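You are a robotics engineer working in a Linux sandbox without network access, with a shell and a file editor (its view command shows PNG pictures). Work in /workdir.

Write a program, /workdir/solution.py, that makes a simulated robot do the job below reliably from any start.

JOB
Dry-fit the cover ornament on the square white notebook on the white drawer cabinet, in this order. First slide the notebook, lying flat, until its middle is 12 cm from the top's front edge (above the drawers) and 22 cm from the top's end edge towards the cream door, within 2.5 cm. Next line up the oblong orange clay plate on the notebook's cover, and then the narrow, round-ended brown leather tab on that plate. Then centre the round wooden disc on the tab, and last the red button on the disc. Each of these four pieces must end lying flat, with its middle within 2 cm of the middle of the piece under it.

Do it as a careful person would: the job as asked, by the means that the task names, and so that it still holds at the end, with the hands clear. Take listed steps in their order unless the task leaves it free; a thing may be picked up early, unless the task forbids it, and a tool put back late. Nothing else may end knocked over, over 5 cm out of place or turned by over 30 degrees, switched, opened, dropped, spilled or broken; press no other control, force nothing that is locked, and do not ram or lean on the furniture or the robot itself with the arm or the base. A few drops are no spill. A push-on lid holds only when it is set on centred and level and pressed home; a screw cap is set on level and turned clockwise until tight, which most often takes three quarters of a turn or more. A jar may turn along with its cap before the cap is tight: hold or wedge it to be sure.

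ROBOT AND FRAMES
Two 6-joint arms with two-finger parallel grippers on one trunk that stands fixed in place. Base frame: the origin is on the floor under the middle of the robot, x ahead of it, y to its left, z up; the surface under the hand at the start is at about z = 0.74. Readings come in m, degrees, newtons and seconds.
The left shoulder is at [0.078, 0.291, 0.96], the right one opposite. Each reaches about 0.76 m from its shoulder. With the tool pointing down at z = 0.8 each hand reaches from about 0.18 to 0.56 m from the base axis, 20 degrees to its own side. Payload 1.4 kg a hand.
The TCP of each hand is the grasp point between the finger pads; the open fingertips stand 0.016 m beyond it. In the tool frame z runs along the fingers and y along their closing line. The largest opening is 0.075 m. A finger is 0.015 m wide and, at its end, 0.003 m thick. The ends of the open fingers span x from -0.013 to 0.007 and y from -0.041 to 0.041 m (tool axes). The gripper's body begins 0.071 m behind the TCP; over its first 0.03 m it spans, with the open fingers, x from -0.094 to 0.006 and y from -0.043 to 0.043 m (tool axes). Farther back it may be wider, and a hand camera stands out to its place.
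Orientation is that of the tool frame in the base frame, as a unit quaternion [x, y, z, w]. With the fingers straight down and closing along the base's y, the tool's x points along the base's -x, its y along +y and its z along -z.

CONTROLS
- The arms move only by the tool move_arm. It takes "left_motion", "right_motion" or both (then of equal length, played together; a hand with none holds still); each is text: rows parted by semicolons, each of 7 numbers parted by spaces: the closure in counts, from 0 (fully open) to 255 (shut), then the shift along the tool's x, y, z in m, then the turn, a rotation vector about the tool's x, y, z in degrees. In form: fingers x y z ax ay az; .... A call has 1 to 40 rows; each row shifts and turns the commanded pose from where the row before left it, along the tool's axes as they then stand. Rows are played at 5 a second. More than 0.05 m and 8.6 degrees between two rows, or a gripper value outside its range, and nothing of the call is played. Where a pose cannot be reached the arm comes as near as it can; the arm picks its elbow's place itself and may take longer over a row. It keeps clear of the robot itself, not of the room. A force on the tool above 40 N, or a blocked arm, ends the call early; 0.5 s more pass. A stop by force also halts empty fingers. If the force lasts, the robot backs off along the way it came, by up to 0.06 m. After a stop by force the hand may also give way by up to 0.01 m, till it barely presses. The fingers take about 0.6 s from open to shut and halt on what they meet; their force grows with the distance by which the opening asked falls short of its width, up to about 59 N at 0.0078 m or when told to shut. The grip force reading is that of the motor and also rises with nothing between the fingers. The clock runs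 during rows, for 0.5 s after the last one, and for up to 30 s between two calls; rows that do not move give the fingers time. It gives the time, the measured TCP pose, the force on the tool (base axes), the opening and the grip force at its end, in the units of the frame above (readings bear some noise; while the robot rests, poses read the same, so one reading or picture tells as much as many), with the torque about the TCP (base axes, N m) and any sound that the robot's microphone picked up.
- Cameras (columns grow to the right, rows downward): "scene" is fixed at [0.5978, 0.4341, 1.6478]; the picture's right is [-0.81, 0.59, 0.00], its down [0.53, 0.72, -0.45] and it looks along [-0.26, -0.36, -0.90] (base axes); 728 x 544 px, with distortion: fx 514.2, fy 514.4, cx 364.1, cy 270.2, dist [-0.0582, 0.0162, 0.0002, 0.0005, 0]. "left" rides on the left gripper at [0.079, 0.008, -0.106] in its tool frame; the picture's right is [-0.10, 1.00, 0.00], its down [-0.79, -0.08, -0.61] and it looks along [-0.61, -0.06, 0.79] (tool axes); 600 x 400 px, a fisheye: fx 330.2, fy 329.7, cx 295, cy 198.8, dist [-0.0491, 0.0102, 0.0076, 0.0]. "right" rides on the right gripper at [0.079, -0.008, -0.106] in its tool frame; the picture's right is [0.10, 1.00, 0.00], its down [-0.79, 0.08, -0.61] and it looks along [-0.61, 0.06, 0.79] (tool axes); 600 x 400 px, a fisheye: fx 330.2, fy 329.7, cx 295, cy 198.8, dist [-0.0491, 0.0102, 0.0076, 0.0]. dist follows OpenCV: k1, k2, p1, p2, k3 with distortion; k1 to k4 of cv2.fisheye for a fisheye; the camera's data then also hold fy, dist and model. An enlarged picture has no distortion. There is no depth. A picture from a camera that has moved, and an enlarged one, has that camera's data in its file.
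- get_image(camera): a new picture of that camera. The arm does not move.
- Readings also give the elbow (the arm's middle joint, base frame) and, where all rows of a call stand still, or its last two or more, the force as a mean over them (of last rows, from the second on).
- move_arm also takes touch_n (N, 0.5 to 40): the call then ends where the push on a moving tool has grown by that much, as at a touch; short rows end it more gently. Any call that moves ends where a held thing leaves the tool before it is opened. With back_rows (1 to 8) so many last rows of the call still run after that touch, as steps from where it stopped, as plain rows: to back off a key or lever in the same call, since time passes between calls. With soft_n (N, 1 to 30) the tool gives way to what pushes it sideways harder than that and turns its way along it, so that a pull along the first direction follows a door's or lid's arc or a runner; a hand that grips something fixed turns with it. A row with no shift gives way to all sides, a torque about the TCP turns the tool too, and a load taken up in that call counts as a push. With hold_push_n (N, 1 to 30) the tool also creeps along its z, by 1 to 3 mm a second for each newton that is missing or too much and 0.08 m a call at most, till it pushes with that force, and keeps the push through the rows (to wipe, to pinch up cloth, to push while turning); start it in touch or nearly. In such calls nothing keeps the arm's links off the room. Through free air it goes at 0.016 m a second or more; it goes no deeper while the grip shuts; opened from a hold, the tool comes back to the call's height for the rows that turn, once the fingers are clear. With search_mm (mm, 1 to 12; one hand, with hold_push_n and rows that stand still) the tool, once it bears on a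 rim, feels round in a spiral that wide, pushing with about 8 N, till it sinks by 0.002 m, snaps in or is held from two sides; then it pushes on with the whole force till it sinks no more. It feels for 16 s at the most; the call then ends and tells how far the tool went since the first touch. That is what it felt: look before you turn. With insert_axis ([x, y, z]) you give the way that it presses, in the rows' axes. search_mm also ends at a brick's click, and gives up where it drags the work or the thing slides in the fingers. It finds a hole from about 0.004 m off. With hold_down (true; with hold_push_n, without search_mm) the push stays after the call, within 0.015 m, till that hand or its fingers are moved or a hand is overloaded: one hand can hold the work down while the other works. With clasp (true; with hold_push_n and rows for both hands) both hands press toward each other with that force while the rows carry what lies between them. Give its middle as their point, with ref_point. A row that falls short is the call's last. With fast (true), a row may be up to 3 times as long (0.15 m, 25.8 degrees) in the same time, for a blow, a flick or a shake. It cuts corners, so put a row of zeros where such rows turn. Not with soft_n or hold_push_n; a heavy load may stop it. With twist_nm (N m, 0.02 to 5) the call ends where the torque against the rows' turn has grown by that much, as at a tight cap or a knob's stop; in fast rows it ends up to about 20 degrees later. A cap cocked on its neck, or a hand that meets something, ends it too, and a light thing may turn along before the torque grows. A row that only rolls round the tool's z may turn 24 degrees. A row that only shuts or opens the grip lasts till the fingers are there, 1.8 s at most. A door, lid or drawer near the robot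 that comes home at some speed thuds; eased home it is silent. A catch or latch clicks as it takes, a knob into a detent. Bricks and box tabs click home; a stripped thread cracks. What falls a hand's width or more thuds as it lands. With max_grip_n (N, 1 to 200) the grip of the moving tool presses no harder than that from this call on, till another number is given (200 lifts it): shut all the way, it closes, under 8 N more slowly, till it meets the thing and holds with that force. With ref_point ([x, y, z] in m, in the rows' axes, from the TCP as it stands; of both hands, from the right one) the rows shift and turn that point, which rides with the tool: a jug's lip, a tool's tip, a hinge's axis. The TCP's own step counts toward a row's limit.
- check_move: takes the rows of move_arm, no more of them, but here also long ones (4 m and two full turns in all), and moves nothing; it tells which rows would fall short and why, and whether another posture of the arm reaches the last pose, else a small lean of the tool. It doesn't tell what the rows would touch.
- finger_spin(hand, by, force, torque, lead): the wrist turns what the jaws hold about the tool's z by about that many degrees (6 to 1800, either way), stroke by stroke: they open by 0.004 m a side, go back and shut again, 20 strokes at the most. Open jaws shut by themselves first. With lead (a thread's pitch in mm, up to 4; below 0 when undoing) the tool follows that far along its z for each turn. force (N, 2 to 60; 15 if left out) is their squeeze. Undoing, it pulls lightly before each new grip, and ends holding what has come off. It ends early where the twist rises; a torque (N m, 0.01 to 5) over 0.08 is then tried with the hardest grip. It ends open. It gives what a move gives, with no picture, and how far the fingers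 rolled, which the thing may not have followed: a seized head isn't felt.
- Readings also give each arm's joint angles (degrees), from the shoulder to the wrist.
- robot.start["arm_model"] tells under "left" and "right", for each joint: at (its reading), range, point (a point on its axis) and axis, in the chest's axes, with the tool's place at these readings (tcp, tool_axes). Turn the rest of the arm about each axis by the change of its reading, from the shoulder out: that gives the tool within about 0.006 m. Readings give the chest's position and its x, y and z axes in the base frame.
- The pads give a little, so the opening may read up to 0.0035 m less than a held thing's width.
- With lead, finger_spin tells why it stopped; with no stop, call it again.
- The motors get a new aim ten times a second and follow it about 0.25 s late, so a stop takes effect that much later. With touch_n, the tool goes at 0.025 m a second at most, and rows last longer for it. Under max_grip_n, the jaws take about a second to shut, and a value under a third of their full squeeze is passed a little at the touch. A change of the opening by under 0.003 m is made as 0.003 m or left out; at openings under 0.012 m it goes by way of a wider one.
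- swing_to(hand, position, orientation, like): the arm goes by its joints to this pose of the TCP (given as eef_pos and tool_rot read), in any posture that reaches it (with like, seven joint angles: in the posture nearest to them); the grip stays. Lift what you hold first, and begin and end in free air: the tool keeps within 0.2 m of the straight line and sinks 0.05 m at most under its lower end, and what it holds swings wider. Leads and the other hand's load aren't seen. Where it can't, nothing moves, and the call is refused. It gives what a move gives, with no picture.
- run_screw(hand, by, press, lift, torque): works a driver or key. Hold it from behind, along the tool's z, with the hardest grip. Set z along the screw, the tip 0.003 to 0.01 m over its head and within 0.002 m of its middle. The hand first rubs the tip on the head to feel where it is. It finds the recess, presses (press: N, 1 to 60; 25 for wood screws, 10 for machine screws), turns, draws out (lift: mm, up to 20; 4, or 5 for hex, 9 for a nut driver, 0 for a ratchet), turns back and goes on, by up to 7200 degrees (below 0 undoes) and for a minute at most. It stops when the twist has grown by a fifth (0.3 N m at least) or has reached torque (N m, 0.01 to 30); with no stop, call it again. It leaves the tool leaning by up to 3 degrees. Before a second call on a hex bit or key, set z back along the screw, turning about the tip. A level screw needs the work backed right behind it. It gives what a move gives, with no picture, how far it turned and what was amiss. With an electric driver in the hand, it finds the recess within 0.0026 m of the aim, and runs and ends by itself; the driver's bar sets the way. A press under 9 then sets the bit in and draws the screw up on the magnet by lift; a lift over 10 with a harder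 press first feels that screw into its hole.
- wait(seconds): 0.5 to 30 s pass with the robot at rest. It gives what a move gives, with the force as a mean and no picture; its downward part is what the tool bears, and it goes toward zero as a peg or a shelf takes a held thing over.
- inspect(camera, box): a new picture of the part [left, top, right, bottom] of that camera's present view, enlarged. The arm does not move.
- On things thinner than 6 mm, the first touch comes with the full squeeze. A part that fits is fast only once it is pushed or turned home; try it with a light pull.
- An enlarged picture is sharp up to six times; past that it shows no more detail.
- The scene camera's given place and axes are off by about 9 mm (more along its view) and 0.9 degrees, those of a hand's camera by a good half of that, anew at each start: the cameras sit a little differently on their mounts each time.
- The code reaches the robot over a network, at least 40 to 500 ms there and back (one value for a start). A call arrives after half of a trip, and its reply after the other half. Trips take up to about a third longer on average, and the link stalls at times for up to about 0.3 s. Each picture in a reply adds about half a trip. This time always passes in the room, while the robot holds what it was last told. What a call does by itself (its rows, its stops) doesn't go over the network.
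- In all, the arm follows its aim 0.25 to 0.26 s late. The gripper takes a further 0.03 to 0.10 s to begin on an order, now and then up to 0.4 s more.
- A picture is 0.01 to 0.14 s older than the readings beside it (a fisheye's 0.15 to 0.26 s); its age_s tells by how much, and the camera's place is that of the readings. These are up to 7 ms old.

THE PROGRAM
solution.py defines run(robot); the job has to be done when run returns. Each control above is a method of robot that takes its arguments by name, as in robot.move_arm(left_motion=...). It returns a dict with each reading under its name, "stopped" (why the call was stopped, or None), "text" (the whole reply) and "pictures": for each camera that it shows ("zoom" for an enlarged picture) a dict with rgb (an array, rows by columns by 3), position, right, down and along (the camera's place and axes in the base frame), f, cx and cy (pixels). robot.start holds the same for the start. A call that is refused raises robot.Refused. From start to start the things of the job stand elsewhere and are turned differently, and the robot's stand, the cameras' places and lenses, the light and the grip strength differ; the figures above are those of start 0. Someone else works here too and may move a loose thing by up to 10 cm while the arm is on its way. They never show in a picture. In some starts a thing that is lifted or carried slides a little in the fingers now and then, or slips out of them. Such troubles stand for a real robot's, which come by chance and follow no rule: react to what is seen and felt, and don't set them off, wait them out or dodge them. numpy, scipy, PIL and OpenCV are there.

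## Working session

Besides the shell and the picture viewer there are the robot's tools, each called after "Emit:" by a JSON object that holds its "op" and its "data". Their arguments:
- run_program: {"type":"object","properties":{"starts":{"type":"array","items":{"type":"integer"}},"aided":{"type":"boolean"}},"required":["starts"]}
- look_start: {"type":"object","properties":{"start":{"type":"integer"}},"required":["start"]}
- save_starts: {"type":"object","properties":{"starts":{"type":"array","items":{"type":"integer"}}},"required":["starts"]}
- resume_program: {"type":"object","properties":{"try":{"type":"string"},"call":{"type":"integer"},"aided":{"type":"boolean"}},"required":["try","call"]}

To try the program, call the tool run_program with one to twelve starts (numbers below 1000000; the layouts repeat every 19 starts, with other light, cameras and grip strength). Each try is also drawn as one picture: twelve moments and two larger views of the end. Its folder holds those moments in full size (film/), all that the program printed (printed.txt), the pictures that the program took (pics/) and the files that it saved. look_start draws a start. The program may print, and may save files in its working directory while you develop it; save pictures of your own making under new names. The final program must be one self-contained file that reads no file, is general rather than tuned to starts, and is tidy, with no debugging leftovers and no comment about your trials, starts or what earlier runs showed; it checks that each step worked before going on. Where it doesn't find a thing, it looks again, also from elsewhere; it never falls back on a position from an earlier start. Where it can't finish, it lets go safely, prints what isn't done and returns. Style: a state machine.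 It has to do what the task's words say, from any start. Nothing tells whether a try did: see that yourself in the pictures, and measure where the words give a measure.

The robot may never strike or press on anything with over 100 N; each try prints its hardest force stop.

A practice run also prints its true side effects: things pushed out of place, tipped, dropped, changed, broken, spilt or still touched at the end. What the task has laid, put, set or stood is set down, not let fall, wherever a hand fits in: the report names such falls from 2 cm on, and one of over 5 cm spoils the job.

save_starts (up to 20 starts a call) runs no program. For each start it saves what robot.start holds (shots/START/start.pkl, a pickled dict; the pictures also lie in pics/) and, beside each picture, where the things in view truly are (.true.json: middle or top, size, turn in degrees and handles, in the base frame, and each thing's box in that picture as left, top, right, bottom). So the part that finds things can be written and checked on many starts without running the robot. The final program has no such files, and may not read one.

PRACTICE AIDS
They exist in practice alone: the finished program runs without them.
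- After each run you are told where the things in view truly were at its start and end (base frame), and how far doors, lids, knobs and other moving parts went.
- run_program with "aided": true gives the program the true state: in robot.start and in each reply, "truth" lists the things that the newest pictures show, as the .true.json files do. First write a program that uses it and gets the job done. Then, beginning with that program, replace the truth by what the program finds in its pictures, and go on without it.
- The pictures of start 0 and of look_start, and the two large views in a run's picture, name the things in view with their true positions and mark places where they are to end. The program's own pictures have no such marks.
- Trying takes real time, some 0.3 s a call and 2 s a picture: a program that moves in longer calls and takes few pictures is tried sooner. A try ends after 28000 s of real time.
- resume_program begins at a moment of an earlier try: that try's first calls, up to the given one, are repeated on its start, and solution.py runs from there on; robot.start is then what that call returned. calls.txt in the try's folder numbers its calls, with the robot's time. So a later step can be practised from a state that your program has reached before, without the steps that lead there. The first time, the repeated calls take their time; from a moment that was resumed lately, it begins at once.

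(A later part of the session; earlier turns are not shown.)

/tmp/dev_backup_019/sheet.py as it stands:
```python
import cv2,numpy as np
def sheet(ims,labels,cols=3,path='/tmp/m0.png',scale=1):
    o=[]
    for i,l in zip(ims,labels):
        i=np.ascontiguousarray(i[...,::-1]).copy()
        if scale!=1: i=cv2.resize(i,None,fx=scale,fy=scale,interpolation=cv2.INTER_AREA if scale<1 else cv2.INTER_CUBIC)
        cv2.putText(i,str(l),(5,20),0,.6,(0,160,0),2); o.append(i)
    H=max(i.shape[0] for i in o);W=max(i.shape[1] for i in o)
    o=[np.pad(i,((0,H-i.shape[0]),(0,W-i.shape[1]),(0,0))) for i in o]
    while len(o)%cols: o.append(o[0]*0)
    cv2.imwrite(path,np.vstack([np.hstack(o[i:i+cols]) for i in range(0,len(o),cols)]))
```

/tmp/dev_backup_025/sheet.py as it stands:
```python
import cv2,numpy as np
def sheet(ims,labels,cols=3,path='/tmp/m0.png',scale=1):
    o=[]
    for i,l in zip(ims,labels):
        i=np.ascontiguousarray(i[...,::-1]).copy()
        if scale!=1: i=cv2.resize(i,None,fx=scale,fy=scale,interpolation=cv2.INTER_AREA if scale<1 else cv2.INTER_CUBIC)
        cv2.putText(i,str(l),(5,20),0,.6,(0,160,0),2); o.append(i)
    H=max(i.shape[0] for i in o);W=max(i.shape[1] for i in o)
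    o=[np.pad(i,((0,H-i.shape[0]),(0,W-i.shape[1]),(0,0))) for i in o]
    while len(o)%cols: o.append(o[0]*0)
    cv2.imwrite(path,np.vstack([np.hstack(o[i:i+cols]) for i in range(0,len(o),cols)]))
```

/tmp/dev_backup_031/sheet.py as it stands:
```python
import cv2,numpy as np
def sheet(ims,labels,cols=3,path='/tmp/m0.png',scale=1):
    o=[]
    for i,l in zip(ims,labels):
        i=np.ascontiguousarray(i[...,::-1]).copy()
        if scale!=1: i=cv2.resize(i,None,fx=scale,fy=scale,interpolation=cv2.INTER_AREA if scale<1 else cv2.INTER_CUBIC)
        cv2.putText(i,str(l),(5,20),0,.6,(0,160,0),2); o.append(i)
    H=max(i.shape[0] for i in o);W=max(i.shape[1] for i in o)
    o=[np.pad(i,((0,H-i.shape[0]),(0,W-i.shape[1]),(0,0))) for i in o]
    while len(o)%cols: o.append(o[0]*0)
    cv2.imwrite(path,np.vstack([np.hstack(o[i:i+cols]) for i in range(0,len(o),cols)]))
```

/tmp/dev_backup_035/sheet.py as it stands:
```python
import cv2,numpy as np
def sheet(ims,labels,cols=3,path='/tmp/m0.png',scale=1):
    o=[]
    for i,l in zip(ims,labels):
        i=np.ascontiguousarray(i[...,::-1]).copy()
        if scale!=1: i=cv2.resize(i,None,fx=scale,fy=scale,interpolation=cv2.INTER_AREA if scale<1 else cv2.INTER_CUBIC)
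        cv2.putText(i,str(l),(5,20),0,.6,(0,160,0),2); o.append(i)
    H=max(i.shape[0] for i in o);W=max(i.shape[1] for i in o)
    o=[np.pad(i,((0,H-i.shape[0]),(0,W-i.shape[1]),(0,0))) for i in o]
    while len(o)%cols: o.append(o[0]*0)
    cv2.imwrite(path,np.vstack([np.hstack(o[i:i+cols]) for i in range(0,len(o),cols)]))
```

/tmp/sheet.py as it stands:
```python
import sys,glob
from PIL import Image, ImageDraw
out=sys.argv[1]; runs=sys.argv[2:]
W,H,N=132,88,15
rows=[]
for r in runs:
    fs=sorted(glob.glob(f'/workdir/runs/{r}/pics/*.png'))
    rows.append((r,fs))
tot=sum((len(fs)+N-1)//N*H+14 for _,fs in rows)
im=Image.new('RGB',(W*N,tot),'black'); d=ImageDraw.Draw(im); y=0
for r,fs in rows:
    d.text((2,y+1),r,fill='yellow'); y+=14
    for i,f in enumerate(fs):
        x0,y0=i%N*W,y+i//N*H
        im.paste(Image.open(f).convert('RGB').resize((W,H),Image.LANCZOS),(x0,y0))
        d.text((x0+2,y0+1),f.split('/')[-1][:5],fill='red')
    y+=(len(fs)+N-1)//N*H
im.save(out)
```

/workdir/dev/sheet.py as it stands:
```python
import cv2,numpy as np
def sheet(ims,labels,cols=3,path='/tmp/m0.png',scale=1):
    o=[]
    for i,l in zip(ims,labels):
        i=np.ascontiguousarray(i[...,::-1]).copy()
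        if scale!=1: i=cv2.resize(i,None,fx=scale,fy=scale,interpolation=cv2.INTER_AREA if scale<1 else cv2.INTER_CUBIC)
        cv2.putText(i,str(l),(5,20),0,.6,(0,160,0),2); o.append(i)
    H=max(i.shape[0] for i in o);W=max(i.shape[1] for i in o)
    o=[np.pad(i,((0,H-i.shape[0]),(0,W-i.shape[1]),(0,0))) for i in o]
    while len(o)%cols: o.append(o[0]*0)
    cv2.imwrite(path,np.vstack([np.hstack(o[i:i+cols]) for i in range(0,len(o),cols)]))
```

View /tmp/s72.png

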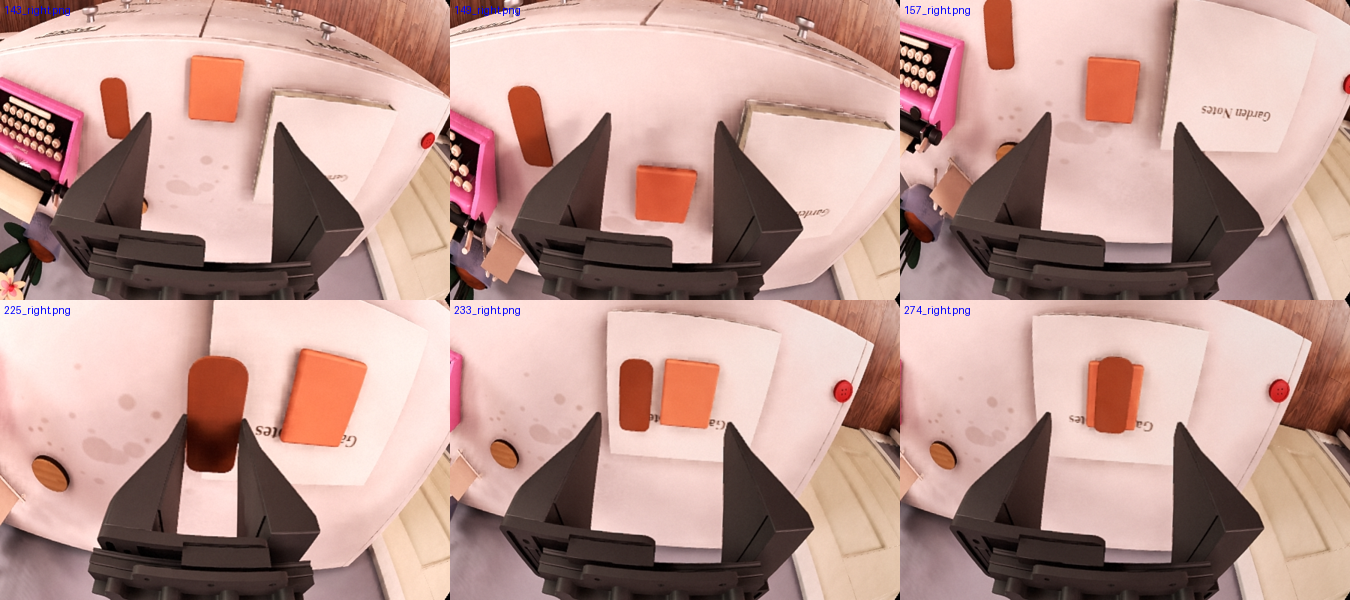

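Emit:
{"op": "run_program", "data": {"starts": [76,77,78,79,80,81,82]}}

```text
start 76: the program ran to its end; ended at 570 s after 284 calls; force stops 0; side effects: none; picture: runs/041_start76/film.png
truly, at the start (base frame, m): notebook middle [0.512, 0.142, 0.75], turned -180.0 degrees; side cabinet top top [0.512, -0.1, 0.74], turned -90.0 degrees; polymer clay slab middle [0.43, -0.127, 0.744], turned -180.0 degrees; stiff leather tab middle [0.446, -0.191, 0.741], turned -180.0 degrees; wooden magnet blank middle [0.589, -0.128, 0.744], turned -160.0 degrees; coat button middle [0.323, 0.236, 0.742], turned 127.0 degrees; typewriter z key middle [0.39, -0.273, 0.766], slid to -0.0 (shut 0.0, open 0.003); typewriter a key middle [0.408, -0.267, 0.772], slid to -0.0 (shut 0.0, open 0.003); typewriter q key middle [0.424, -0.266, 0.778], slid to -0.0 (shut 0.0, open 0.003); typewriter s key middle [0.403, -0.279, 0.772], slid to -0.0 (shut 0.0, open 0.003); typewriter x key middle [0.385, -0.285, 0.766], slid to -0.0 (shut 0.0, open 0.003); typewriter w key middle [0.419, -0.278, 0.778], slid to -0.0 (shut 0.0, open 0.003); typewriter d key middle [0.398, -0.291, 0.772], slid to -0.0 (shut 0.0, open 0.003); typewriter c key middle [0.38, -0.297, 0.766], slid to -0.0 (shut 0.0, open 0.003); typewriter space bar middle [0.364, -0.304, 0.762], slid to -0.0 (shut 0.0, open 0.003); typewriter e key middle [0.414, -0.29, 0.778], slid to -0.0 (shut 0.0, open 0.003)
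truly, at the end (base frame, m): notebook middle [0.421, 0.064, 0.75], turned 179.0 degrees; side cabinet top top [0.512, -0.1, 0.74], turned -90.0 degrees; polymer clay slab middle [0.417, 0.063, 0.764], turned 179.0 degrees; stiff leather tab middle [0.415, 0.061, 0.769], turned 179.0 degrees; wooden magnet blank middle [0.422, 0.068, 0.774], turned -173.0 degrees; coat button middle [0.419, 0.068, 0.781], turned 123.0 degrees; typewriter m key middle [0.361, -0.344, 0.766], slid to -0.0 (shut 0.0, open 0.003); typewriter n key middle [0.366, -0.333, 0.766], slid to -0.0 (shut 0.0, open 0.003); typewriter k key middle [0.374, -0.35, 0.772], slid to -0.0 (shut 0.0, open 0.003); typewriter l key middle [0.369, -0.362, 0.772], slid to -0.0 (shut 0.0, open 0.003); typewriter j key middle [0.379, -0.338, 0.772], slid to -0.0 (shut 0.0, open 0.003); typewriter b key middle [0.37, -0.321, 0.766], slid to -0.0 (shut 0.0, open 0.003); typewriter space bar middle [0.364, -0.304, 0.762], slid to -0.0 (shut 0.0, open 0.003); typewriter h key middle [0.384, -0.326, 0.772], slid to -0.0 (shut 0.0, open 0.003); typewriter o key middle [0.385, -0.361, 0.778], slid to -0.0 (shut 0.0, open 0.003); typewriter i key middle [0.39, -0.349, 0.778], slid to -0.0 (shut 0.0, open 0.003)
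truly, parts that move: typewriter z key slides from 0 (shut) to 3 (open) mm: -0 at the start, -0 to -0 on the way, -0 at the end; typewriter a key slides from 0 (shut) to 3 (open) mm: -0 at the start, -0 to -0 on the way, -0 at the end; typewriter q key slides from 0 (shut) to 3 (open) mm: -0 at the start, -0 to -0 on the way, -0 at the end; typewriter s key slides from 0 (shut) to 3 (open) mm: -0 at the start, -0 to -0 on the way, -0 at the end; typewriter x key slides from 0 (shut) to 3 (open) mm: -0 at the start, -0 to -0 on the way, -0 at the end; typewriter w key slides from 0 (shut) to 3 (open) mm: -0 at the start, -0 to -0 on the way, -0 at the end; typewriter d key slides from 0 (shut) to 3 (open) mm: -0 at the start, -0 to -0 on the way, -0 at the end; typewriter c key slides from 0 (shut) to 3 (open) mm: -0 at the start, -0 to -0 on the way, -0 at the end
Done: the notebook is in its place, with plate, tab, disc and button stacked on it.

start 77: the program ran to its end; ended at 499 s after 274 calls; force stops 0; side effects: none; picture: runs/041_start77/film.png
truly, at the start (base frame, m): notebook middle [0.53, 0.09, 0.75], turned 180.0 degrees; side cabinet top top [0.512, -0.15, 0.74], turned -90.0 degrees; polymer clay slab middle [0.511, -0.189, 0.744], turned 180.0 degrees; stiff leather tab middle [0.398, -0.239, 0.741], turned 180.0 degrees; wooden magnet blank middle [0.545, -0.063, 0.744], turned -95.0 degrees; coat button middle [0.319, 0.154, 0.742], turned -37.0 degrees; typewriter a key middle [0.408, -0.317, 0.772], slid to -0.0 (shut 0.0, open 0.003); typewriter q key middle [0.423, -0.317, 0.778], slid to -0.0 (shut 0.0, open 0.003); typewriter w key middle [0.419, -0.328, 0.778], slid to -0.0 (shut 0.0, open 0.003); typewriter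 z key middle [0.389, -0.323, 0.766], slid to -0.0 (shut 0.0, open 0.003); typewriter s key middle [0.403, -0.329, 0.772], slid to -0.0 (shut 0.0, open 0.003); typewriter e key middle [0.414, -0.34, 0.778], slid to -0.0 (shut 0.0, open 0.003); typewriter x key middle [0.385, -0.335, 0.766], slid to -0.0 (shut 0.0, open 0.003); typewriter d key middle [0.398, -0.341, 0.772], slid to -0.0 (shut 0.0, open 0.003); typewriter r key middle [0.409, -0.352, 0.778], slid to -0.0 (shut 0.0, open 0.003); typewriter c key middle [0.38, -0.347, 0.766], slid to -0.0 (shut 0.0, open 0.003)
truly, at the end (base frame, m): notebook middle [0.417, 0.009, 0.75], turned 177.0 degrees; side cabinet top top [0.512, -0.15, 0.74], turned -90.0 degrees; polymer clay slab middle [0.414, 0.008, 0.764], turned 177.0 degrees; stiff leather tab middle [0.413, 0.006, 0.769], turned 176.0 degrees; wooden magnet blank middle [0.414, 0.008, 0.774], turned -84.0 degrees; coat button middle [0.414, 0.007, 0.781], turned -47.0 degrees; typewriter space bar middle [0.363, -0.354, 0.762], slid to -0.0 (shut 0.0, open 0.003); typewriter v key middle [0.375, -0.359, 0.766], slid to -0.0 (shut 0.0, open 0.003); typewriter c key middle [0.38, -0.347, 0.766], slid to -0.0 (shut 0.0, open 0.003); typewriter b key middle [0.37, -0.371, 0.766], slid to -0.0 (shut 0.0, open 0.003); typewriter x key middle [0.385, -0.335, 0.766], slid to -0.0 (shut 0.0, open 0.003); typewriter n key middle [0.365, -0.383, 0.766], slid to -0.0 (shut 0.0, open 0.003); typewriter g key middle [0.388, -0.364, 0.772], slid to -0.0 (shut 0.0, open 0.003); typewriter f key middle [0.393, -0.353, 0.772], slid to -0.0 (shut 0.0, open 0.003); typewriter z key middle [0.389, -0.323, 0.766], slid to -0.0 (shut 0.0, open 0.003); typewriter h key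 middle [0.384, -0.376, 0.772], slid to -0.0 (shut 0.0, open 0.003)
truly, parts that move: typewriter a key slides from 0 (shut) to 3 (open) mm: -0 at the start, -0 to -0 on the way, -0 at the end; typewriter q key slides from 0 (shut) to 3 (open) mm: -0 at the start, -0 to -0 on the way, -0 at the end; typewriter w key slides from 0 (shut) to 3 (open) mm: -0 at the start, -0 to -0 on the way, -0 at the end; typewriter z key slides from 0 (shut) to 3 (open) mm: -0 at the start, -0 to -0 on the way, -0 at the end; typewriter s key slides from 0 (shut) to 3 (open) mm: -0 at the start, -0 to -0 on the way, -0 at the end; typewriter e key slides from 0 (shut) to 3 (open) mm: -0 at the start, -0 to -0 on the way, -0 at the end; typewriter x key slides from 0 (shut) to 3 (open) mm: -0 at the start, -0 to -0 on the way, -0 at the end; typewriter d key slides from 0 (shut) to 3 (open) mm: -0 at the start, -0 to -0 on the way, -0 at the end
Done: the notebook is in its place, with plate, tab, disc and button stacked on it.

start 78: the program ran to its end; ended at 463 s after 275 calls; force stops 0; side effects: none; picture: runs/041_start78/film.png
truly, at the start (base frame, m): notebook middle [0.53, 0.09, 0.75], turned 180.0 degrees; side cabinet top top [0.512, -0.15, 0.74], turned -90.0 degrees; polymer clay slab middle [0.477, -0.212, 0.744], turned 180.0 degrees; stiff leather tab middle [0.398, -0.221, 0.741], turned 180.0 degrees; wooden magnet blank middle [0.578, -0.243, 0.744], turned 177.0 degrees; coat button middle [0.34, 0.189, 0.742], turned -107.0 degrees; typewriter a key middle [0.408, -0.317, 0.772], slid to -0.0 (shut 0.0, open 0.003); typewriter q key middle [0.423, -0.317, 0.778], slid to -0.0 (shut 0.0, open 0.003); typewriter z key middle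 [0.389, -0.323, 0.766], slid to -0.0 (shut 0.0, open 0.003); typewriter s key middle [0.403, -0.329, 0.772], slid to -0.0 (shut 0.0, open 0.003); typewriter w key middle [0.419, -0.328, 0.778], slid to -0.0 (shut 0.0, open 0.003); typewriter x key middle [0.385, -0.335, 0.766], slid to -0.0 (shut 0.0, open 0.003); typewriter d key middle [0.398, -0.341, 0.772], slid to -0.0 (shut 0.0, open 0.003); typewriter e key middle [0.414, -0.34, 0.778], slid to -0.0 (shut 0.0, open 0.003); typewriter c key middle [0.38, -0.347, 0.766], slid to -0.0 (shut 0.0, open 0.003); typewriter r key middle [0.409, -0.352, 0.778], slid to -0.0 (shut 0.0, open 0.003)
truly, at the end (base frame, m): notebook middle [0.413, 0.01, 0.75], turned 176.0 degrees; side cabinet top top [0.512, -0.15, 0.74], turned -90.0 degrees; polymer clay slab middle [0.41, 0.009, 0.764], turned 177.0 degrees; stiff leather tab middle [0.407, 0.008, 0.769], turned 177.0 degrees; wooden magnet blank middle [0.409, 0.008, 0.774], turned -172.0 degrees; coat button middle [0.407, 0.008, 0.781], turned -117.0 degrees; typewriter space bar middle [0.363, -0.354, 0.762], slid to -0.0 (shut 0.0, open 0.003); typewriter c key middle [0.38, -0.347, 0.766], slid to -0.0 (shut 0.0, open 0.003); typewriter v key middle [0.375, -0.359, 0.766], slid to -0.0 (shut 0.0, open 0.003); typewriter x key middle [0.385, -0.335, 0.766], slid to -0.0 (shut 0.0, open 0.003); typewriter b key middle [0.37, -0.371, 0.766], slid to -0.0 (shut 0.0, open 0.003); typewriter z key middle [0.389, -0.323, 0.766], slid to -0.0 (shut 0.0, open 0.003); typewriter f key middle [0.393, -0.353, 0.772], slid to -0.0 (shut 0.0, open 0.003); typewriter g key middle [0.388, -0.364, 0.772], slid to -0.0 (shut 0.0, open 0.003); typewriter n key middle [0.365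, -0.383, 0.766], slid to -0.0 (shut 0.0, open 0.003); typewriter d key middle [0.398, -0.341, 0.772], slid to -0.0 (shut 0.0, open 0.003)
truly, parts that move: typewriter a key slides from 0 (shut) to 3 (open) mm: -0 at the start, -0 to -0 on the way, -0 at the end; typewriter q key slides from 0 (shut) to 3 (open) mm: -0 at the start, -0 to -0 on the way, -0 at the end; typewriter z key slides from 0 (shut) to 3 (open) mm: -0 at the start, -0 to -0 on the way, -0 at the end; typewriter s key slides from 0 (shut) to 3 (open) mm: -0 at the start, -0 to -0 on the way, -0 at the end; typewriter w key slides from 0 (shut) to 3 (open) mm: -0 at the start, -0 to -0 on the way, -0 at the end; typewriter x key slides from 0 (shut) to 3 (open) mm: -0 at the start, -0 to -0 on the way, -0 at the end; typewriter d key slides from 0 (shut) to 3 (open) mm: -0 at the start, -0 to -0 on the way, -0 at the end; typewriter e key slides from 0 (shut) to 3 (open) mm: -0 at the start, -0 to -0 on the way, -0 at the end
Done: the notebook is in its place, with plate, tab, disc and button stacked on it.

start 79: the program ran to its end; ended at 564 s after 300 calls; force stops 1, the hardest at 40 N; side effects: none; picture: runs/041_start79/film.png
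truly, at the start (base frame, m): notebook middle [0.53, 0.14, 0.75], turned 180.0 degrees; side cabinet top top [0.512, -0.1, 0.74], turned -90.0 degrees; polymer clay slab middle [0.476, -0.181, 0.744], turned 180.0 degrees; stiff leather tab middle [0.381, -0.184, 0.741], turned 180.0 degrees; wooden magnet blank middle [0.546, -0.053, 0.744], turned 137.0 degrees; coat button middle [0.337, 0.235, 0.742], turned 146.0 degrees; typewriter a key middle [0.408, -0.267, 0.772], slid to -0.0 (shut 0.0, open 0.003); typewriter w key middle [0.419, -0.278, 0.778], slid to -0.0 (shut 0.0, open 0.003); typewriter z key middle [0.389, -0.273, 0.766], slid to -0.0 (shut 0.0, open 0.003); typewriter s key middle [0.403, -0.279, 0.772], slid to -0.0 (shut 0.0, open 0.003); typewriter e key middle [0.414, -0.29, 0.778], slid to -0.0 (shut 0.0, open 0.003); typewriter x key middle [0.385, -0.285, 0.766], slid to -0.0 (shut 0.0, open 0.003); typewriter d key middle [0.398, -0.291, 0.772], slid to -0.0 (shut 0.0, open 0.003); typewriter r key middle [0.409, -0.302, 0.778], slid to -0.0 (shut 0.0, open 0.003); typewriter c key middle [0.38, -0.297, 0.766], slid to -0.0 (shut 0.0, open 0.003); typewriter f key middle [0.393, -0.303, 0.772], slid to -0.0 (shut 0.0, open 0.003)
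truly, at the end (base frame, m): notebook middle [0.41, 0.055, 0.75], turned -180.0 degrees; side cabinet top top [0.512, -0.1, 0.74], turned -90.0 degrees; polymer clay slab middle [0.412, 0.057, 0.764], turned 179.0 degrees; stiff leather tab middle [0.409, 0.056, 0.769], turned 180.0 degrees; wooden magnet blank middle [0.411, 0.058, 0.774], turned 137.0 degrees; coat button middle [0.41, 0.058, 0.781], turned 141.0 degrees; typewriter m key middle [0.361, -0.345, 0.766], slid to -0.0 (shut 0.0, open 0.003); typewriter n key middle [0.365, -0.333, 0.766], slid to -0.0 (shut 0.0, open 0.003); typewriter space bar middle [0.363, -0.304, 0.762], slid to -0.0 (shut 0.0, open 0.003); typewriter b key middle [0.37, -0.321, 0.766], slid to -0.0 (shut 0.0, open 0.003); typewriter k key middle [0.374, -0.35, 0.772], slid to -0.0 (shut 0.0, open 0.003); typewriter j key middle [0.379, -0.338, 0.772], slid to -0.0 (shut 0.0, open 0.003); typewriter h key middle [0.384, -0.326, 0.772], slid to -0.0 (shut 0.0, open 0.003); typewriter v key middle [0.375, -0.309, 0.766], slid to -0.0 (shut 0.0, open 0.003); typewriter g key middle [0.388, -0.314, 0.772], slid to -0.0 (shut 0.0, open 0.003); typewriter i key middle [0.39, -0.35, 0.778], slid to -0.0 (shut 0.0, open 0.003)
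truly, parts that move: typewriter a key slides from 0 (shut) to 3 (open) mm: -0 at the start, -0 to -0 on the way, -0 at the end; typewriter w key slides from 0 (shut) to 3 (open) mm: -0 at the start, -0 to -0 on the way, -0 at the end; typewriter z key slides from 0 (shut) to 3 (open) mm: -0 at the start, -0 to -0 on the way, -0 at the end; typewriter s key slides from 0 (shut) to 3 (open) mm: -0 at the start, -0 to -0 on the way, -0 at the end; typewriter e key slides from 0 (shut) to 3 (open) mm: -0 at the start, -0 to -0 on the way, -0 at the end; typewriter x key slides from 0 (shut) to 3 (open) mm: -0 at the start, -0 to -0 on the way, -0 at the end; typewriter d key slides from 0 (shut) to 3 (open) mm: -0 at the start, -0 to -0 on the way, -0 at the end; typewriter r key slides from 0 (shut) to 3 (open) mm: -0 at the start, -0 to -0 on the way, -0 at the end
Done: the notebook is in its place, with plate, tab, disc and button stacked on it.

start 80: the program ran to its end; ended at 565 s after 276 calls; force stops 0; side effects: none; picture: runs/041_start80/film.png
truly, at the start (base frame, m): notebook middle [0.53, 0.14, 0.75], turned 180.0 degrees; side cabinet top top [0.512, -0.1, 0.74], turned -90.0 degrees; polymer clay slab middle [0.475, -0.174, 0.744], turned 180.0 degrees; stiff leather tab middle [0.481, -0.117, 0.741], turned 180.0 degrees; wooden magnet blank middle [0.536, -0.056, 0.744], turned -81.0 degrees; coat button middle [0.35, 0.184, 0.742], turned 4.0 degrees; typewriter q key middle [0.423, -0.267, 0.778], slid to -0.0 (shut 0.0, open 0.003); typewriter a key middle [0.408, -0.267, 0.772], slid to -0.0 (shut 0.0, open 0.003); typewriter w key middle [0.419, -0.278, 0.778], slid to -0.0 (shut 0.0, open 0.003); typewriter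 z key middle [0.389, -0.273, 0.766], slid to -0.0 (shut 0.0, open 0.003); typewriter s key middle [0.403, -0.279, 0.772], slid to -0.0 (shut 0.0, open 0.003); typewriter e key middle [0.414, -0.29, 0.778], slid to -0.0 (shut 0.0, open 0.003); typewriter x key middle [0.385, -0.285, 0.766], slid to -0.0 (shut 0.0, open 0.003); typewriter d key middle [0.398, -0.291, 0.772], slid to -0.0 (shut 0.0, open 0.003); typewriter r key middle [0.409, -0.302, 0.778], slid to -0.0 (shut 0.0, open 0.003); typewriter c key middle [0.38, -0.297, 0.766], slid to -0.0 (shut 0.0, open 0.003)
truly, at the end (base frame, m): notebook middle [0.406, 0.054, 0.75], turned 178.0 degrees; side cabinet top top [0.512, -0.1, 0.74], turned -90.0 degrees; polymer clay slab middle [0.401, 0.052, 0.764], turned 178.0 degrees; stiff leather tab middle [0.401, 0.053, 0.769], turned 177.0 degrees; wooden magnet blank middle [0.402, 0.054, 0.774], turned -80.0 degrees; coat button middle [0.401, 0.051, 0.781], turned -1.0 degrees; typewriter m key middle [0.361, -0.345, 0.766], slid to -0.0 (shut 0.0, open 0.003); typewriter l key middle [0.369, -0.362, 0.772], slid to -0.0 (shut 0.0, open 0.003); typewriter n key middle [0.365, -0.333, 0.766], slid to -0.0 (shut 0.0, open 0.003); typewriter k key middle [0.374, -0.35, 0.772], slid to -0.0 (shut 0.0, open 0.003); typewriter j key middle [0.379, -0.338, 0.772], slid to -0.0 (shut 0.0, open 0.003); typewriter b key middle [0.37, -0.321, 0.766], slid to -0.0 (shut 0.0, open 0.003); typewriter o key middle [0.385, -0.361, 0.778], slid to -0.0 (shut 0.0, open 0.003); typewriter p key middle [0.38, -0.373, 0.778], slid to -0.0 (shut 0.0, open 0.003); typewriter i key middle [0.39, -0.35, 0.778], slid to -0.0 (shut 0.0, open 0.003); typewriter h key middle [0.384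, -0.326, 0.772], slid to -0.0 (shut 0.0, open 0.003)
truly, parts that move: typewriter q key slides from 0 (shut) to 3 (open) mm: -0 at the start, -0 to -0 on the way, -0 at the end; typewriter a key slides from 0 (shut) to 3 (open) mm: -0 at the start, -0 to -0 on the way, -0 at the end; typewriter w key slides from 0 (shut) to 3 (open) mm: -0 at the start, -0 to -0 on the way, -0 at the end; typewriter z key slides from 0 (shut) to 3 (open) mm: -0 at the start, -0 to -0 on the way, -0 at the end; typewriter s key slides from 0 (shut) to 3 (open) mm: -0 at the start, -0 to -0 on the way, -0 at the end; typewriter e key slides from 0 (shut) to 3 (open) mm: -0 at the start, -0 to -0 on the way, -0 at the end; typewriter x key slides from 0 (shut) to 3 (open) mm: -0 at the start, -0 to -0 on the way, -0 at the end; typewriter d key slides from 0 (shut) to 3 (open) mm: -0 at the start, -0 to -0 on the way, -0 at the end
Done: the notebook is in its place, with plate, tab, disc and button stacked on it.

start 81: the program ran to its end; ended at 539 s after 307 calls; force stops 0; side effects: none; picture: runs/041_start81/film.png
truly, at the start (base frame, m): notebook middle [0.53, 0.14, 0.75], turned 180.0 degrees; side cabinet top top [0.512, -0.1, 0.74], turned -90.0 degrees; polymer clay slab middle [0.434, -0.088, 0.744], turned 180.0 degrees; stiff leather tab middle [0.352, -0.186, 0.741], turned 180.0 degrees; wooden magnet blank middle [0.584, -0.149, 0.744], turned 29.0 degrees; coat button middle [0.452, 0.264, 0.742], turned 41.0 degrees; typewriter a key middle [0.408, -0.267, 0.772], slid to -0.0 (shut 0.0, open 0.003); typewriter q key middle [0.423, -0.267, 0.778], slid to -0.0 (shut 0.0, open 0.003); typewriter z key middle [0.389, -0.273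, 0.766], slid to -0.0 (shut 0.0, open 0.003); typewriter s key middle [0.403, -0.279, 0.772], slid to -0.0 (shut 0.0, open 0.003); typewriter w key middle [0.419, -0.278, 0.778], slid to -0.0 (shut 0.0, open 0.003); typewriter x key middle [0.385, -0.285, 0.766], slid to -0.0 (shut 0.0, open 0.003); typewriter d key middle [0.398, -0.291, 0.772], slid to -0.0 (shut 0.0, open 0.003); typewriter e key middle [0.414, -0.29, 0.778], slid to -0.0 (shut 0.0, open 0.003); typewriter c key middle [0.38, -0.297, 0.766], slid to -0.0 (shut 0.0, open 0.003); typewriter f key middle [0.393, -0.303, 0.772], slid to -0.0 (shut 0.0, open 0.003)
truly, at the end (base frame, m): notebook middle [0.409, 0.058, 0.75], turned 179.0 degrees; side cabinet top top [0.512, -0.1, 0.74], turned -90.0 degrees; polymer clay slab middle [0.406, 0.06, 0.764], turned 179.0 degrees; stiff leather tab middle [0.405, 0.059, 0.769], turned 179.0 degrees; wooden magnet blank middle [0.407, 0.06, 0.774], turned 30.0 degrees; coat button middle [0.408, 0.06, 0.781], turned 65.0 degrees; typewriter m key middle [0.361, -0.345, 0.766], slid to -0.0 (shut 0.0, open 0.003); typewriter n key middle [0.365, -0.333, 0.766], slid to -0.0 (shut 0.0, open 0.003); typewriter space bar middle [0.363, -0.304, 0.762], slid to -0.0 (shut 0.0, open 0.003); typewriter b key middle [0.37, -0.321, 0.766], slid to -0.0 (shut 0.0, open 0.003); typewriter k key middle [0.374, -0.35, 0.772], slid to -0.0 (shut 0.0, open 0.003); typewriter j key middle [0.379, -0.338, 0.772], slid to -0.0 (shut 0.0, open 0.003); typewriter l key middle [0.369, -0.362, 0.772], slid to -0.0 (shut 0.0, open 0.003); typewriter h key middle [0.384, -0.326, 0.772], slid to -0.0 (shut 0.0, open 0.003); typewriter v key middle [0.375, -0.309, 0.766], slid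 to -0.0 (shut 0.0, open 0.003); typewriter i key middle [0.39, -0.35, 0.778], slid to -0.0 (shut 0.0, open 0.003)
truly, parts that move: typewriter a key slides from 0 (shut) to 3 (open) mm: -0 at the start, -0 to -0 on the way, -0 at the end; typewriter q key slides from 0 (shut) to 3 (open) mm: -0 at the start, -0 to -0 on the way, -0 at the end; typewriter z key slides from 0 (shut) to 3 (open) mm: -0 at the start, -0 to -0 on the way, -0 at the end; typewriter s key slides from 0 (shut) to 3 (open) mm: -0 at the start, -0 to -0 on the way, -0 at the end; typewriter w key slides from 0 (shut) to 3 (open) mm: -0 at the start, -0 to -0 on the way, -0 at the end; typewriter x key slides from 0 (shut) to 3 (open) mm: -0 at the start, -0 to -0 on the way, -0 at the end; typewriter d key slides from 0 (shut) to 3 (open) mm: -0 at the start, -0 to -0 on the way, -0 at the end; typewriter e key slides from 0 (shut) to 3 (open) mm: -0 at the start, -0 to -0 on the way, -0 at the end
Done: the notebook is in its place, with plate, tab, disc and button stacked on it.

start 82: the program ran to its end; ended at 546 s after 294 calls; force stops 0; side effects: none; picture: runs/041_start82/film.png
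truly, at the start (base frame, m): notebook middle [0.58, 0.09, 0.75], turned 180.0 degrees; side cabinet top top [0.562, -0.15, 0.74], turned -90.0 degrees; polymer clay slab middle [0.448, -0.111, 0.744], turned 180.0 degrees; stiff leather tab middle [0.498, -0.218, 0.741], turned 180.0 degrees; wooden magnet blank middle [0.597, -0.18, 0.744], turned -102.0 degrees; coat button middle [0.377, 0.142, 0.742], turned 159.0 degrees; typewriter z key middle [0.439, -0.323, 0.766], slid to -0.0 (shut 0.0, open 0.003); typewriter a key middle [0.458, -0.317, 0.772], slid to -0.0 (shut 0.0, open 0.003); typewriter s key middle [0.453, -0.329, 0.772], slid to -0.0 (shut 0.0, open 0.003); typewriter x key middle [0.435, -0.335, 0.766], slid to -0.0 (shut 0.0, open 0.003); typewriter q key middle [0.473, -0.317, 0.778], slid to -0.0 (shut 0.0, open 0.003); typewriter w key middle [0.469, -0.328, 0.778], slid to -0.0 (shut 0.0, open 0.003); typewriter d key middle [0.448, -0.341, 0.772], slid to -0.0 (shut 0.0, open 0.003); typewriter c key middle [0.43, -0.347, 0.766], slid to -0.0 (shut 0.0, open 0.003); typewriter e key middle [0.464, -0.34, 0.778], slid to -0.0 (shut 0.0, open 0.003); typewriter space bar middle [0.413, -0.354, 0.762], slid to -0.0 (shut 0.0, open 0.003)
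truly, at the end (base frame, m): notebook middle [0.458, 0.004, 0.75], turned 179.0 degrees; side cabinet top top [0.562, -0.15, 0.74], turned -90.0 degrees; polymer clay slab middle [0.458, 0.004, 0.764], turned 179.0 degrees; stiff leather tab middle [0.457, 0.004, 0.769], turned 179.0 degrees; wooden magnet blank middle [0.461, 0.005, 0.774], turned -96.0 degrees; coat button middle [0.46, 0.005, 0.781], turned 152.0 degrees; typewriter space bar middle [0.413, -0.354, 0.762], slid to -0.0 (shut 0.0, open 0.003); typewriter b key middle [0.42, -0.371, 0.766], slid to -0.0 (shut 0.0, open 0.003); typewriter n key middle [0.415, -0.383, 0.766], slid to -0.0 (shut 0.0, open 0.003); typewriter v key middle [0.425, -0.359, 0.766], slid to -0.0 (shut 0.0, open 0.003); typewriter m key middle [0.411, -0.395, 0.766], slid to -0.0 (shut 0.0, open 0.003); typewriter c key middle [0.43, -0.347, 0.766], slid to -0.0 (shut 0.0, open 0.003); typewriter x key middle [0.435, -0.335, 0.766], slid to -0.0 (shut 0.0, open 0.003); typewriter h key middle [0.434, -0.376, 0.772], slid to -0.0 (shut 0.0, open 0.003); typewriter j key middle [0.429, -0.388, 0.772], slid to -0.0 (shut 0.0, open 0.003); typewriter g key middle [0.438, -0.365, 0.772], slid to -0.0 (shut 0.0, open 0.003)
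truly, parts that move: typewriter z key slides from 0 (shut) to 3 (open) mm: -0 at the start, -0 to -0 on the way, -0 at the end; typewriter a key slides from 0 (shut) to 3 (open) mm: -0 at the start, -0 to -0 on the way, -0 at the end; typewriter s key slides from 0 (shut) to 3 (open) mm: -0 at the start, -0 to -0 on the way, -0 at the end; typewriter x key slides from 0 (shut) to 3 (open) mm: -0 at the start, -0 to -0 on the way, -0 at the end; typewriter q key slides from 0 (shut) to 3 (open) mm: -0 at the start, -0 to -0 on the way, -0 at the end; typewriter w key slides from 0 (shut) to 3 (open) mm: -0 at the start, -0 to -0 on the way, -0 at the end; typewriter d key slides from 0 (shut) to 3 (open) mm: -0 at the start, -0 to -0 on the way, -0 at the end; typewriter c key slides from 0 (shut) to 3 (open) mm: -0 at the start, -0 to -0 on the way, -0 at the end
Done: the notebook is in its place, with plate, tab, disc and button stacked on it.
```

```bash
cd /workdir/runs; for d in 041_start*; do echo "$d pics $(ls $d/pics/*.png | wc -l) calls $(wc -l < $d/calls.txt)"; done; grep -v "move_arm$\|wait$\|get_image$" 041_start79/calls.txt | head; ls 041_start79 041_start79/film; python3 /tmp/sheet.py /tmp/sD.png 041_start76 041_start77 041_start78 041_start79; python3 /tmp/sheet.py /tmp/sE.png 041_start80 041_start81 041_start82; cmp /workdir/solution.py 041_start82/solution.py && cmp /workdir/solution.py 039_start64/solution.py && echo same
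```

```text
041_start76 pics 41 calls 284
041_start77 pics 39 calls 274
041_start78 pics 40 calls 275
041_start79 pics 45 calls 300
041_start80 pics 40 calls 276
041_start81 pics 43 calls 307
041_start82 pics 41 calls 294
041_start79:
calls.txt
film
film.png
pics
printed.txt
solution.py

041_start79/film:
00_0s.png
01_30s.png
02_56s.png
03_83s.png
04_111s.png
05_142s.png
06_194s.png
07_242s.png
08_299s.png
09_370s.png
10_457s.png
11_564s.png
same
```

View /tmp/sD.png

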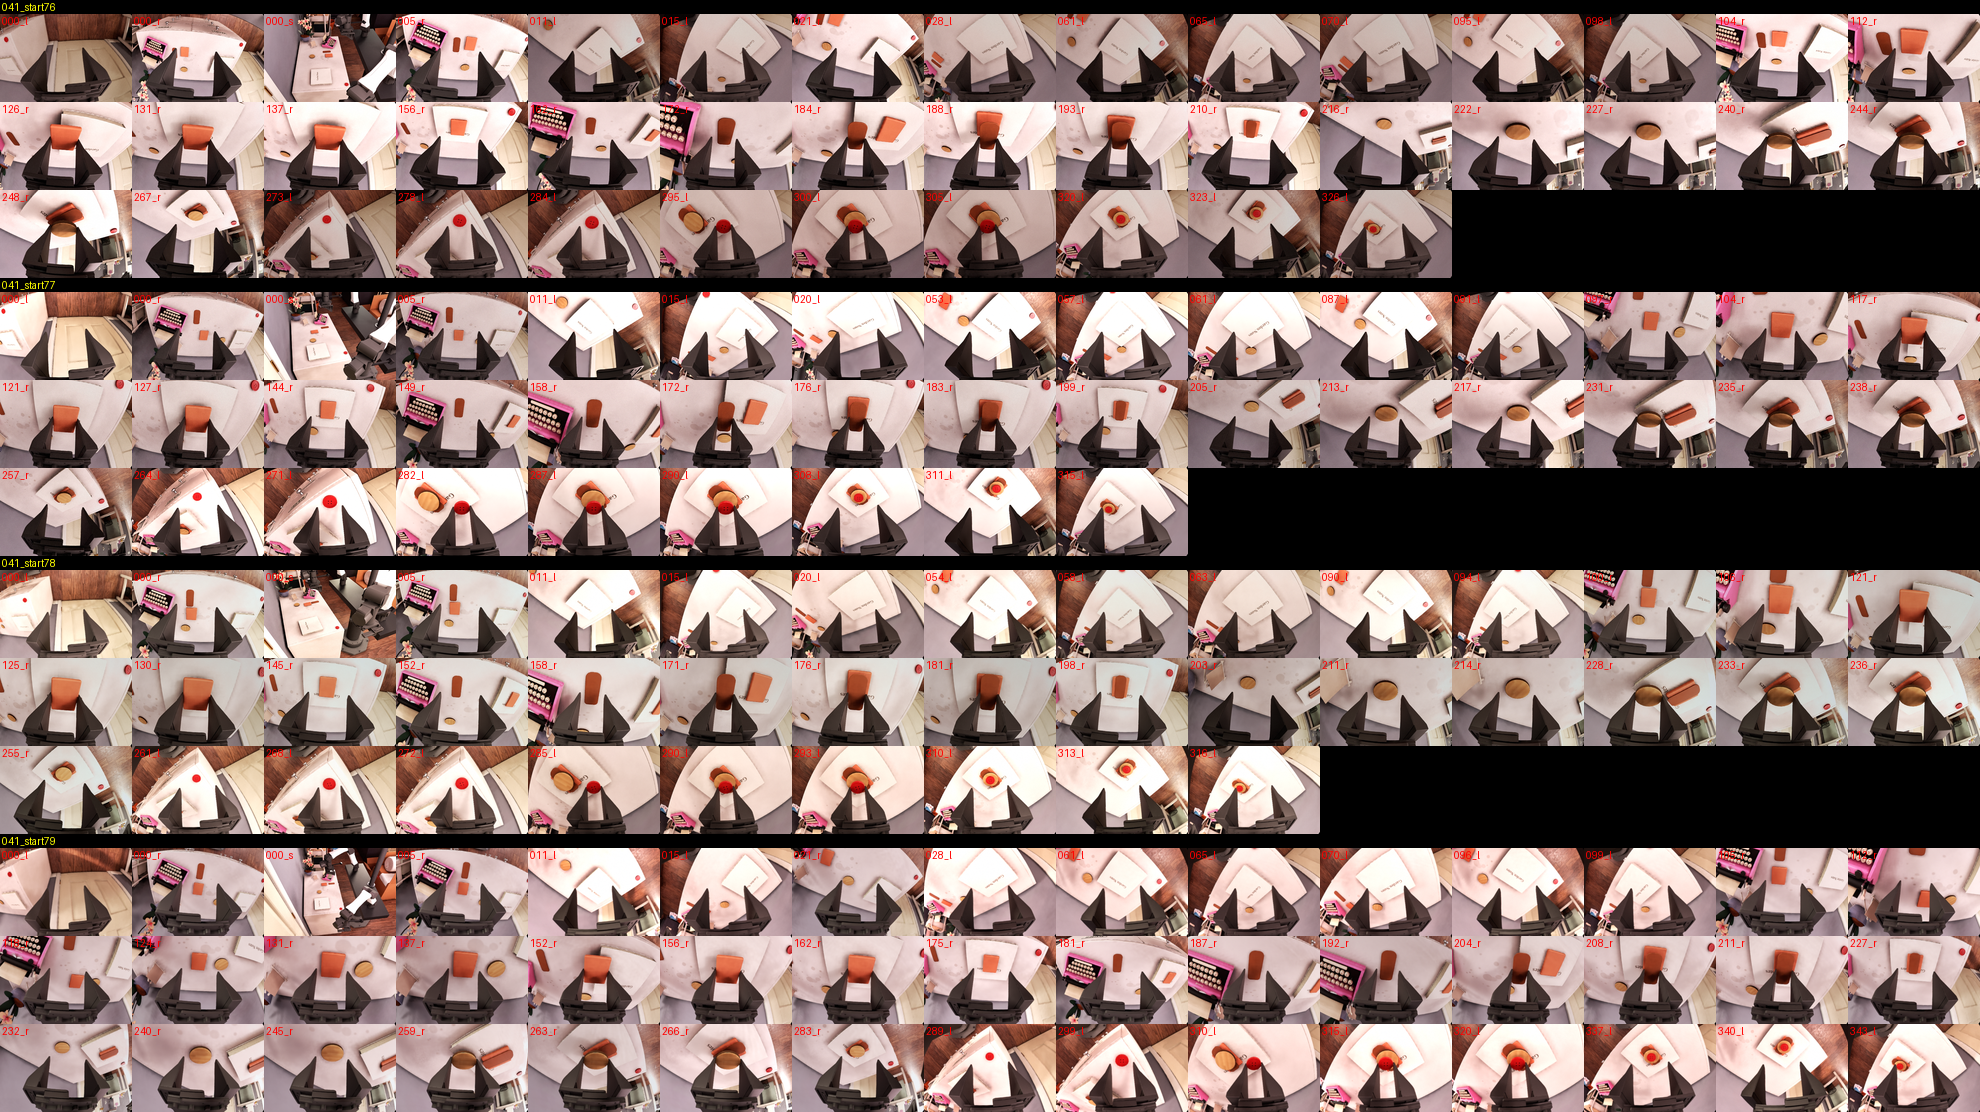

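View /tmp/sE.png

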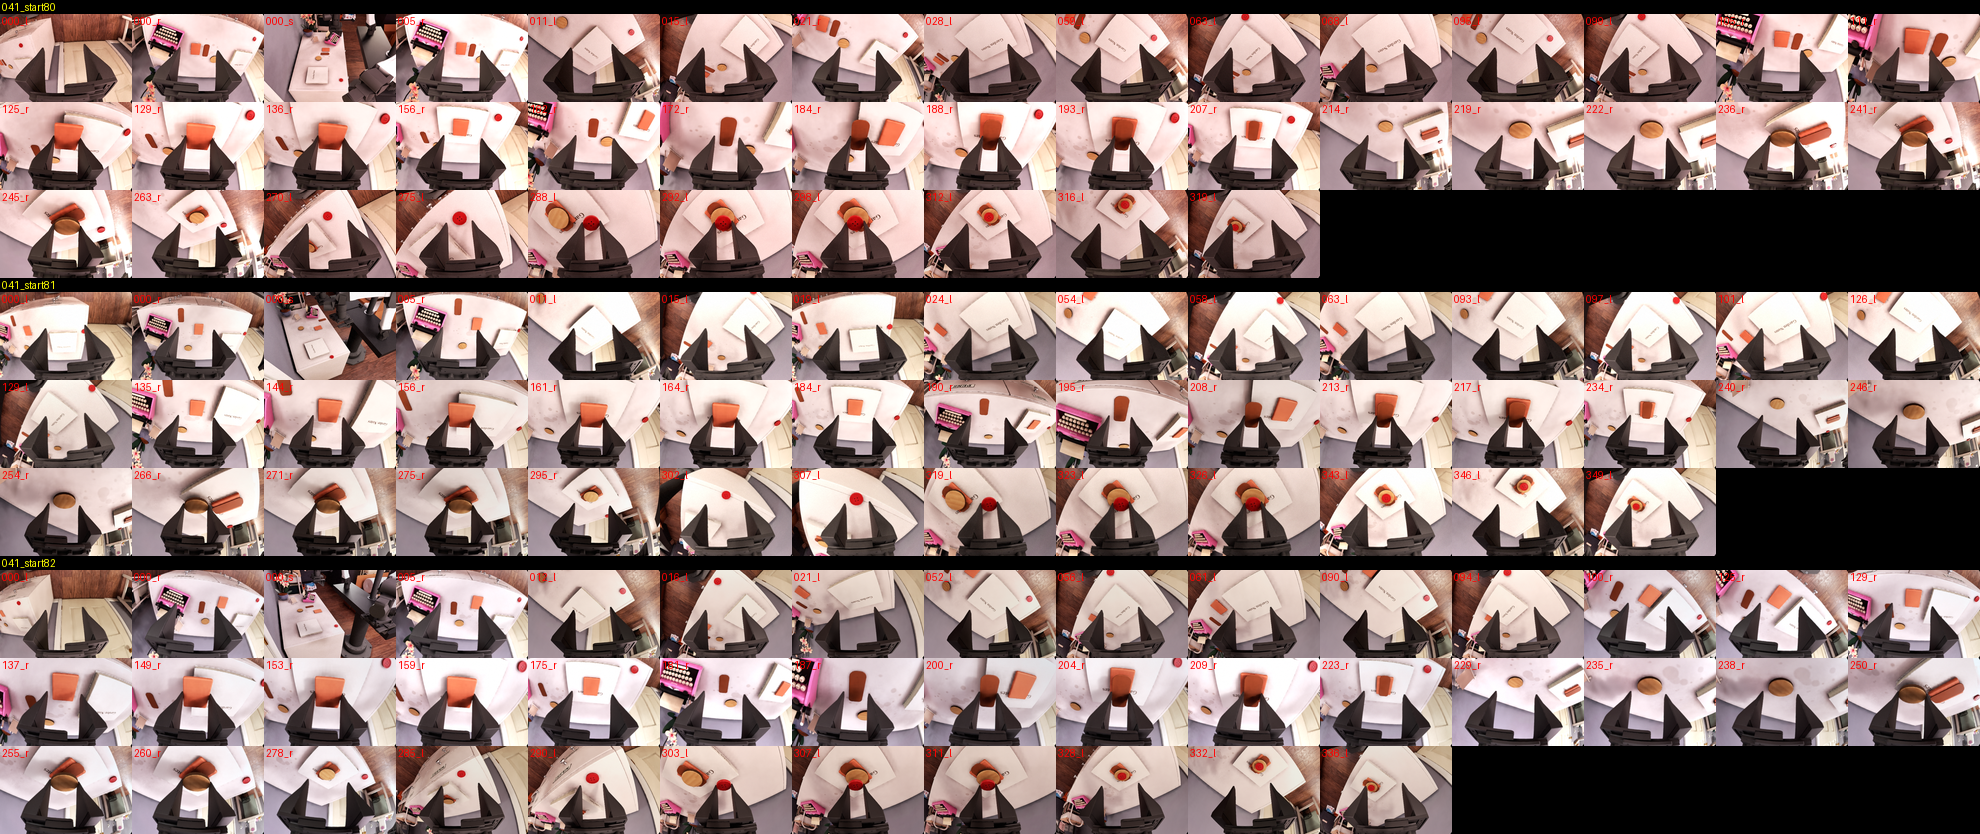

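```bash
cd /workdir; cmp solution.py runs/041_start82/solution.py && echo "identical to the tried file"; grep -n -i "start [0-9]\|trial\|debug\|TODO\|open(\|imwrite\|truth\|pickle\|\.save" solution.py; grep -n "print(" solution.py; sed -n 1,16p solution.py
```

```text
identical to the tried file
611:                trials = state[index] + 1e-5 * np.eye(11, 10, -1)
612:                error, *moved = (view.misfit(name, found, x[:4], x[4:]) for x in trials)
1002:                print(f"Refused: {refusal}")
1174:        print("Done: the notebook is in its place, with plate, tab, disc and button stacked on it.")
1181:        print(f"Not done: {', '.join(undone)} not in place."
"""Dry-fit the cover ornament: slide the notebook to its place, then stack the four pieces on it.

World  finds the things by their outlines and keeps one estimate of where they lie and of how far
       each camera, and with it each hand, is from where it is read.
Arm    moves one soft-jointed arm in that corrected frame and finds surfaces by touch.
Job    is the state machine; every step is checked by sight or feel before the next one begins.
"""
from collections import Counter, namedtuple
from enum import Enum, auto
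from itertools import product

import cv2
import numpy as np
from scipy.spatial.transform import Rotation

# The job. Lengths are in metres and angles in radians, unless a name says degrees.
```

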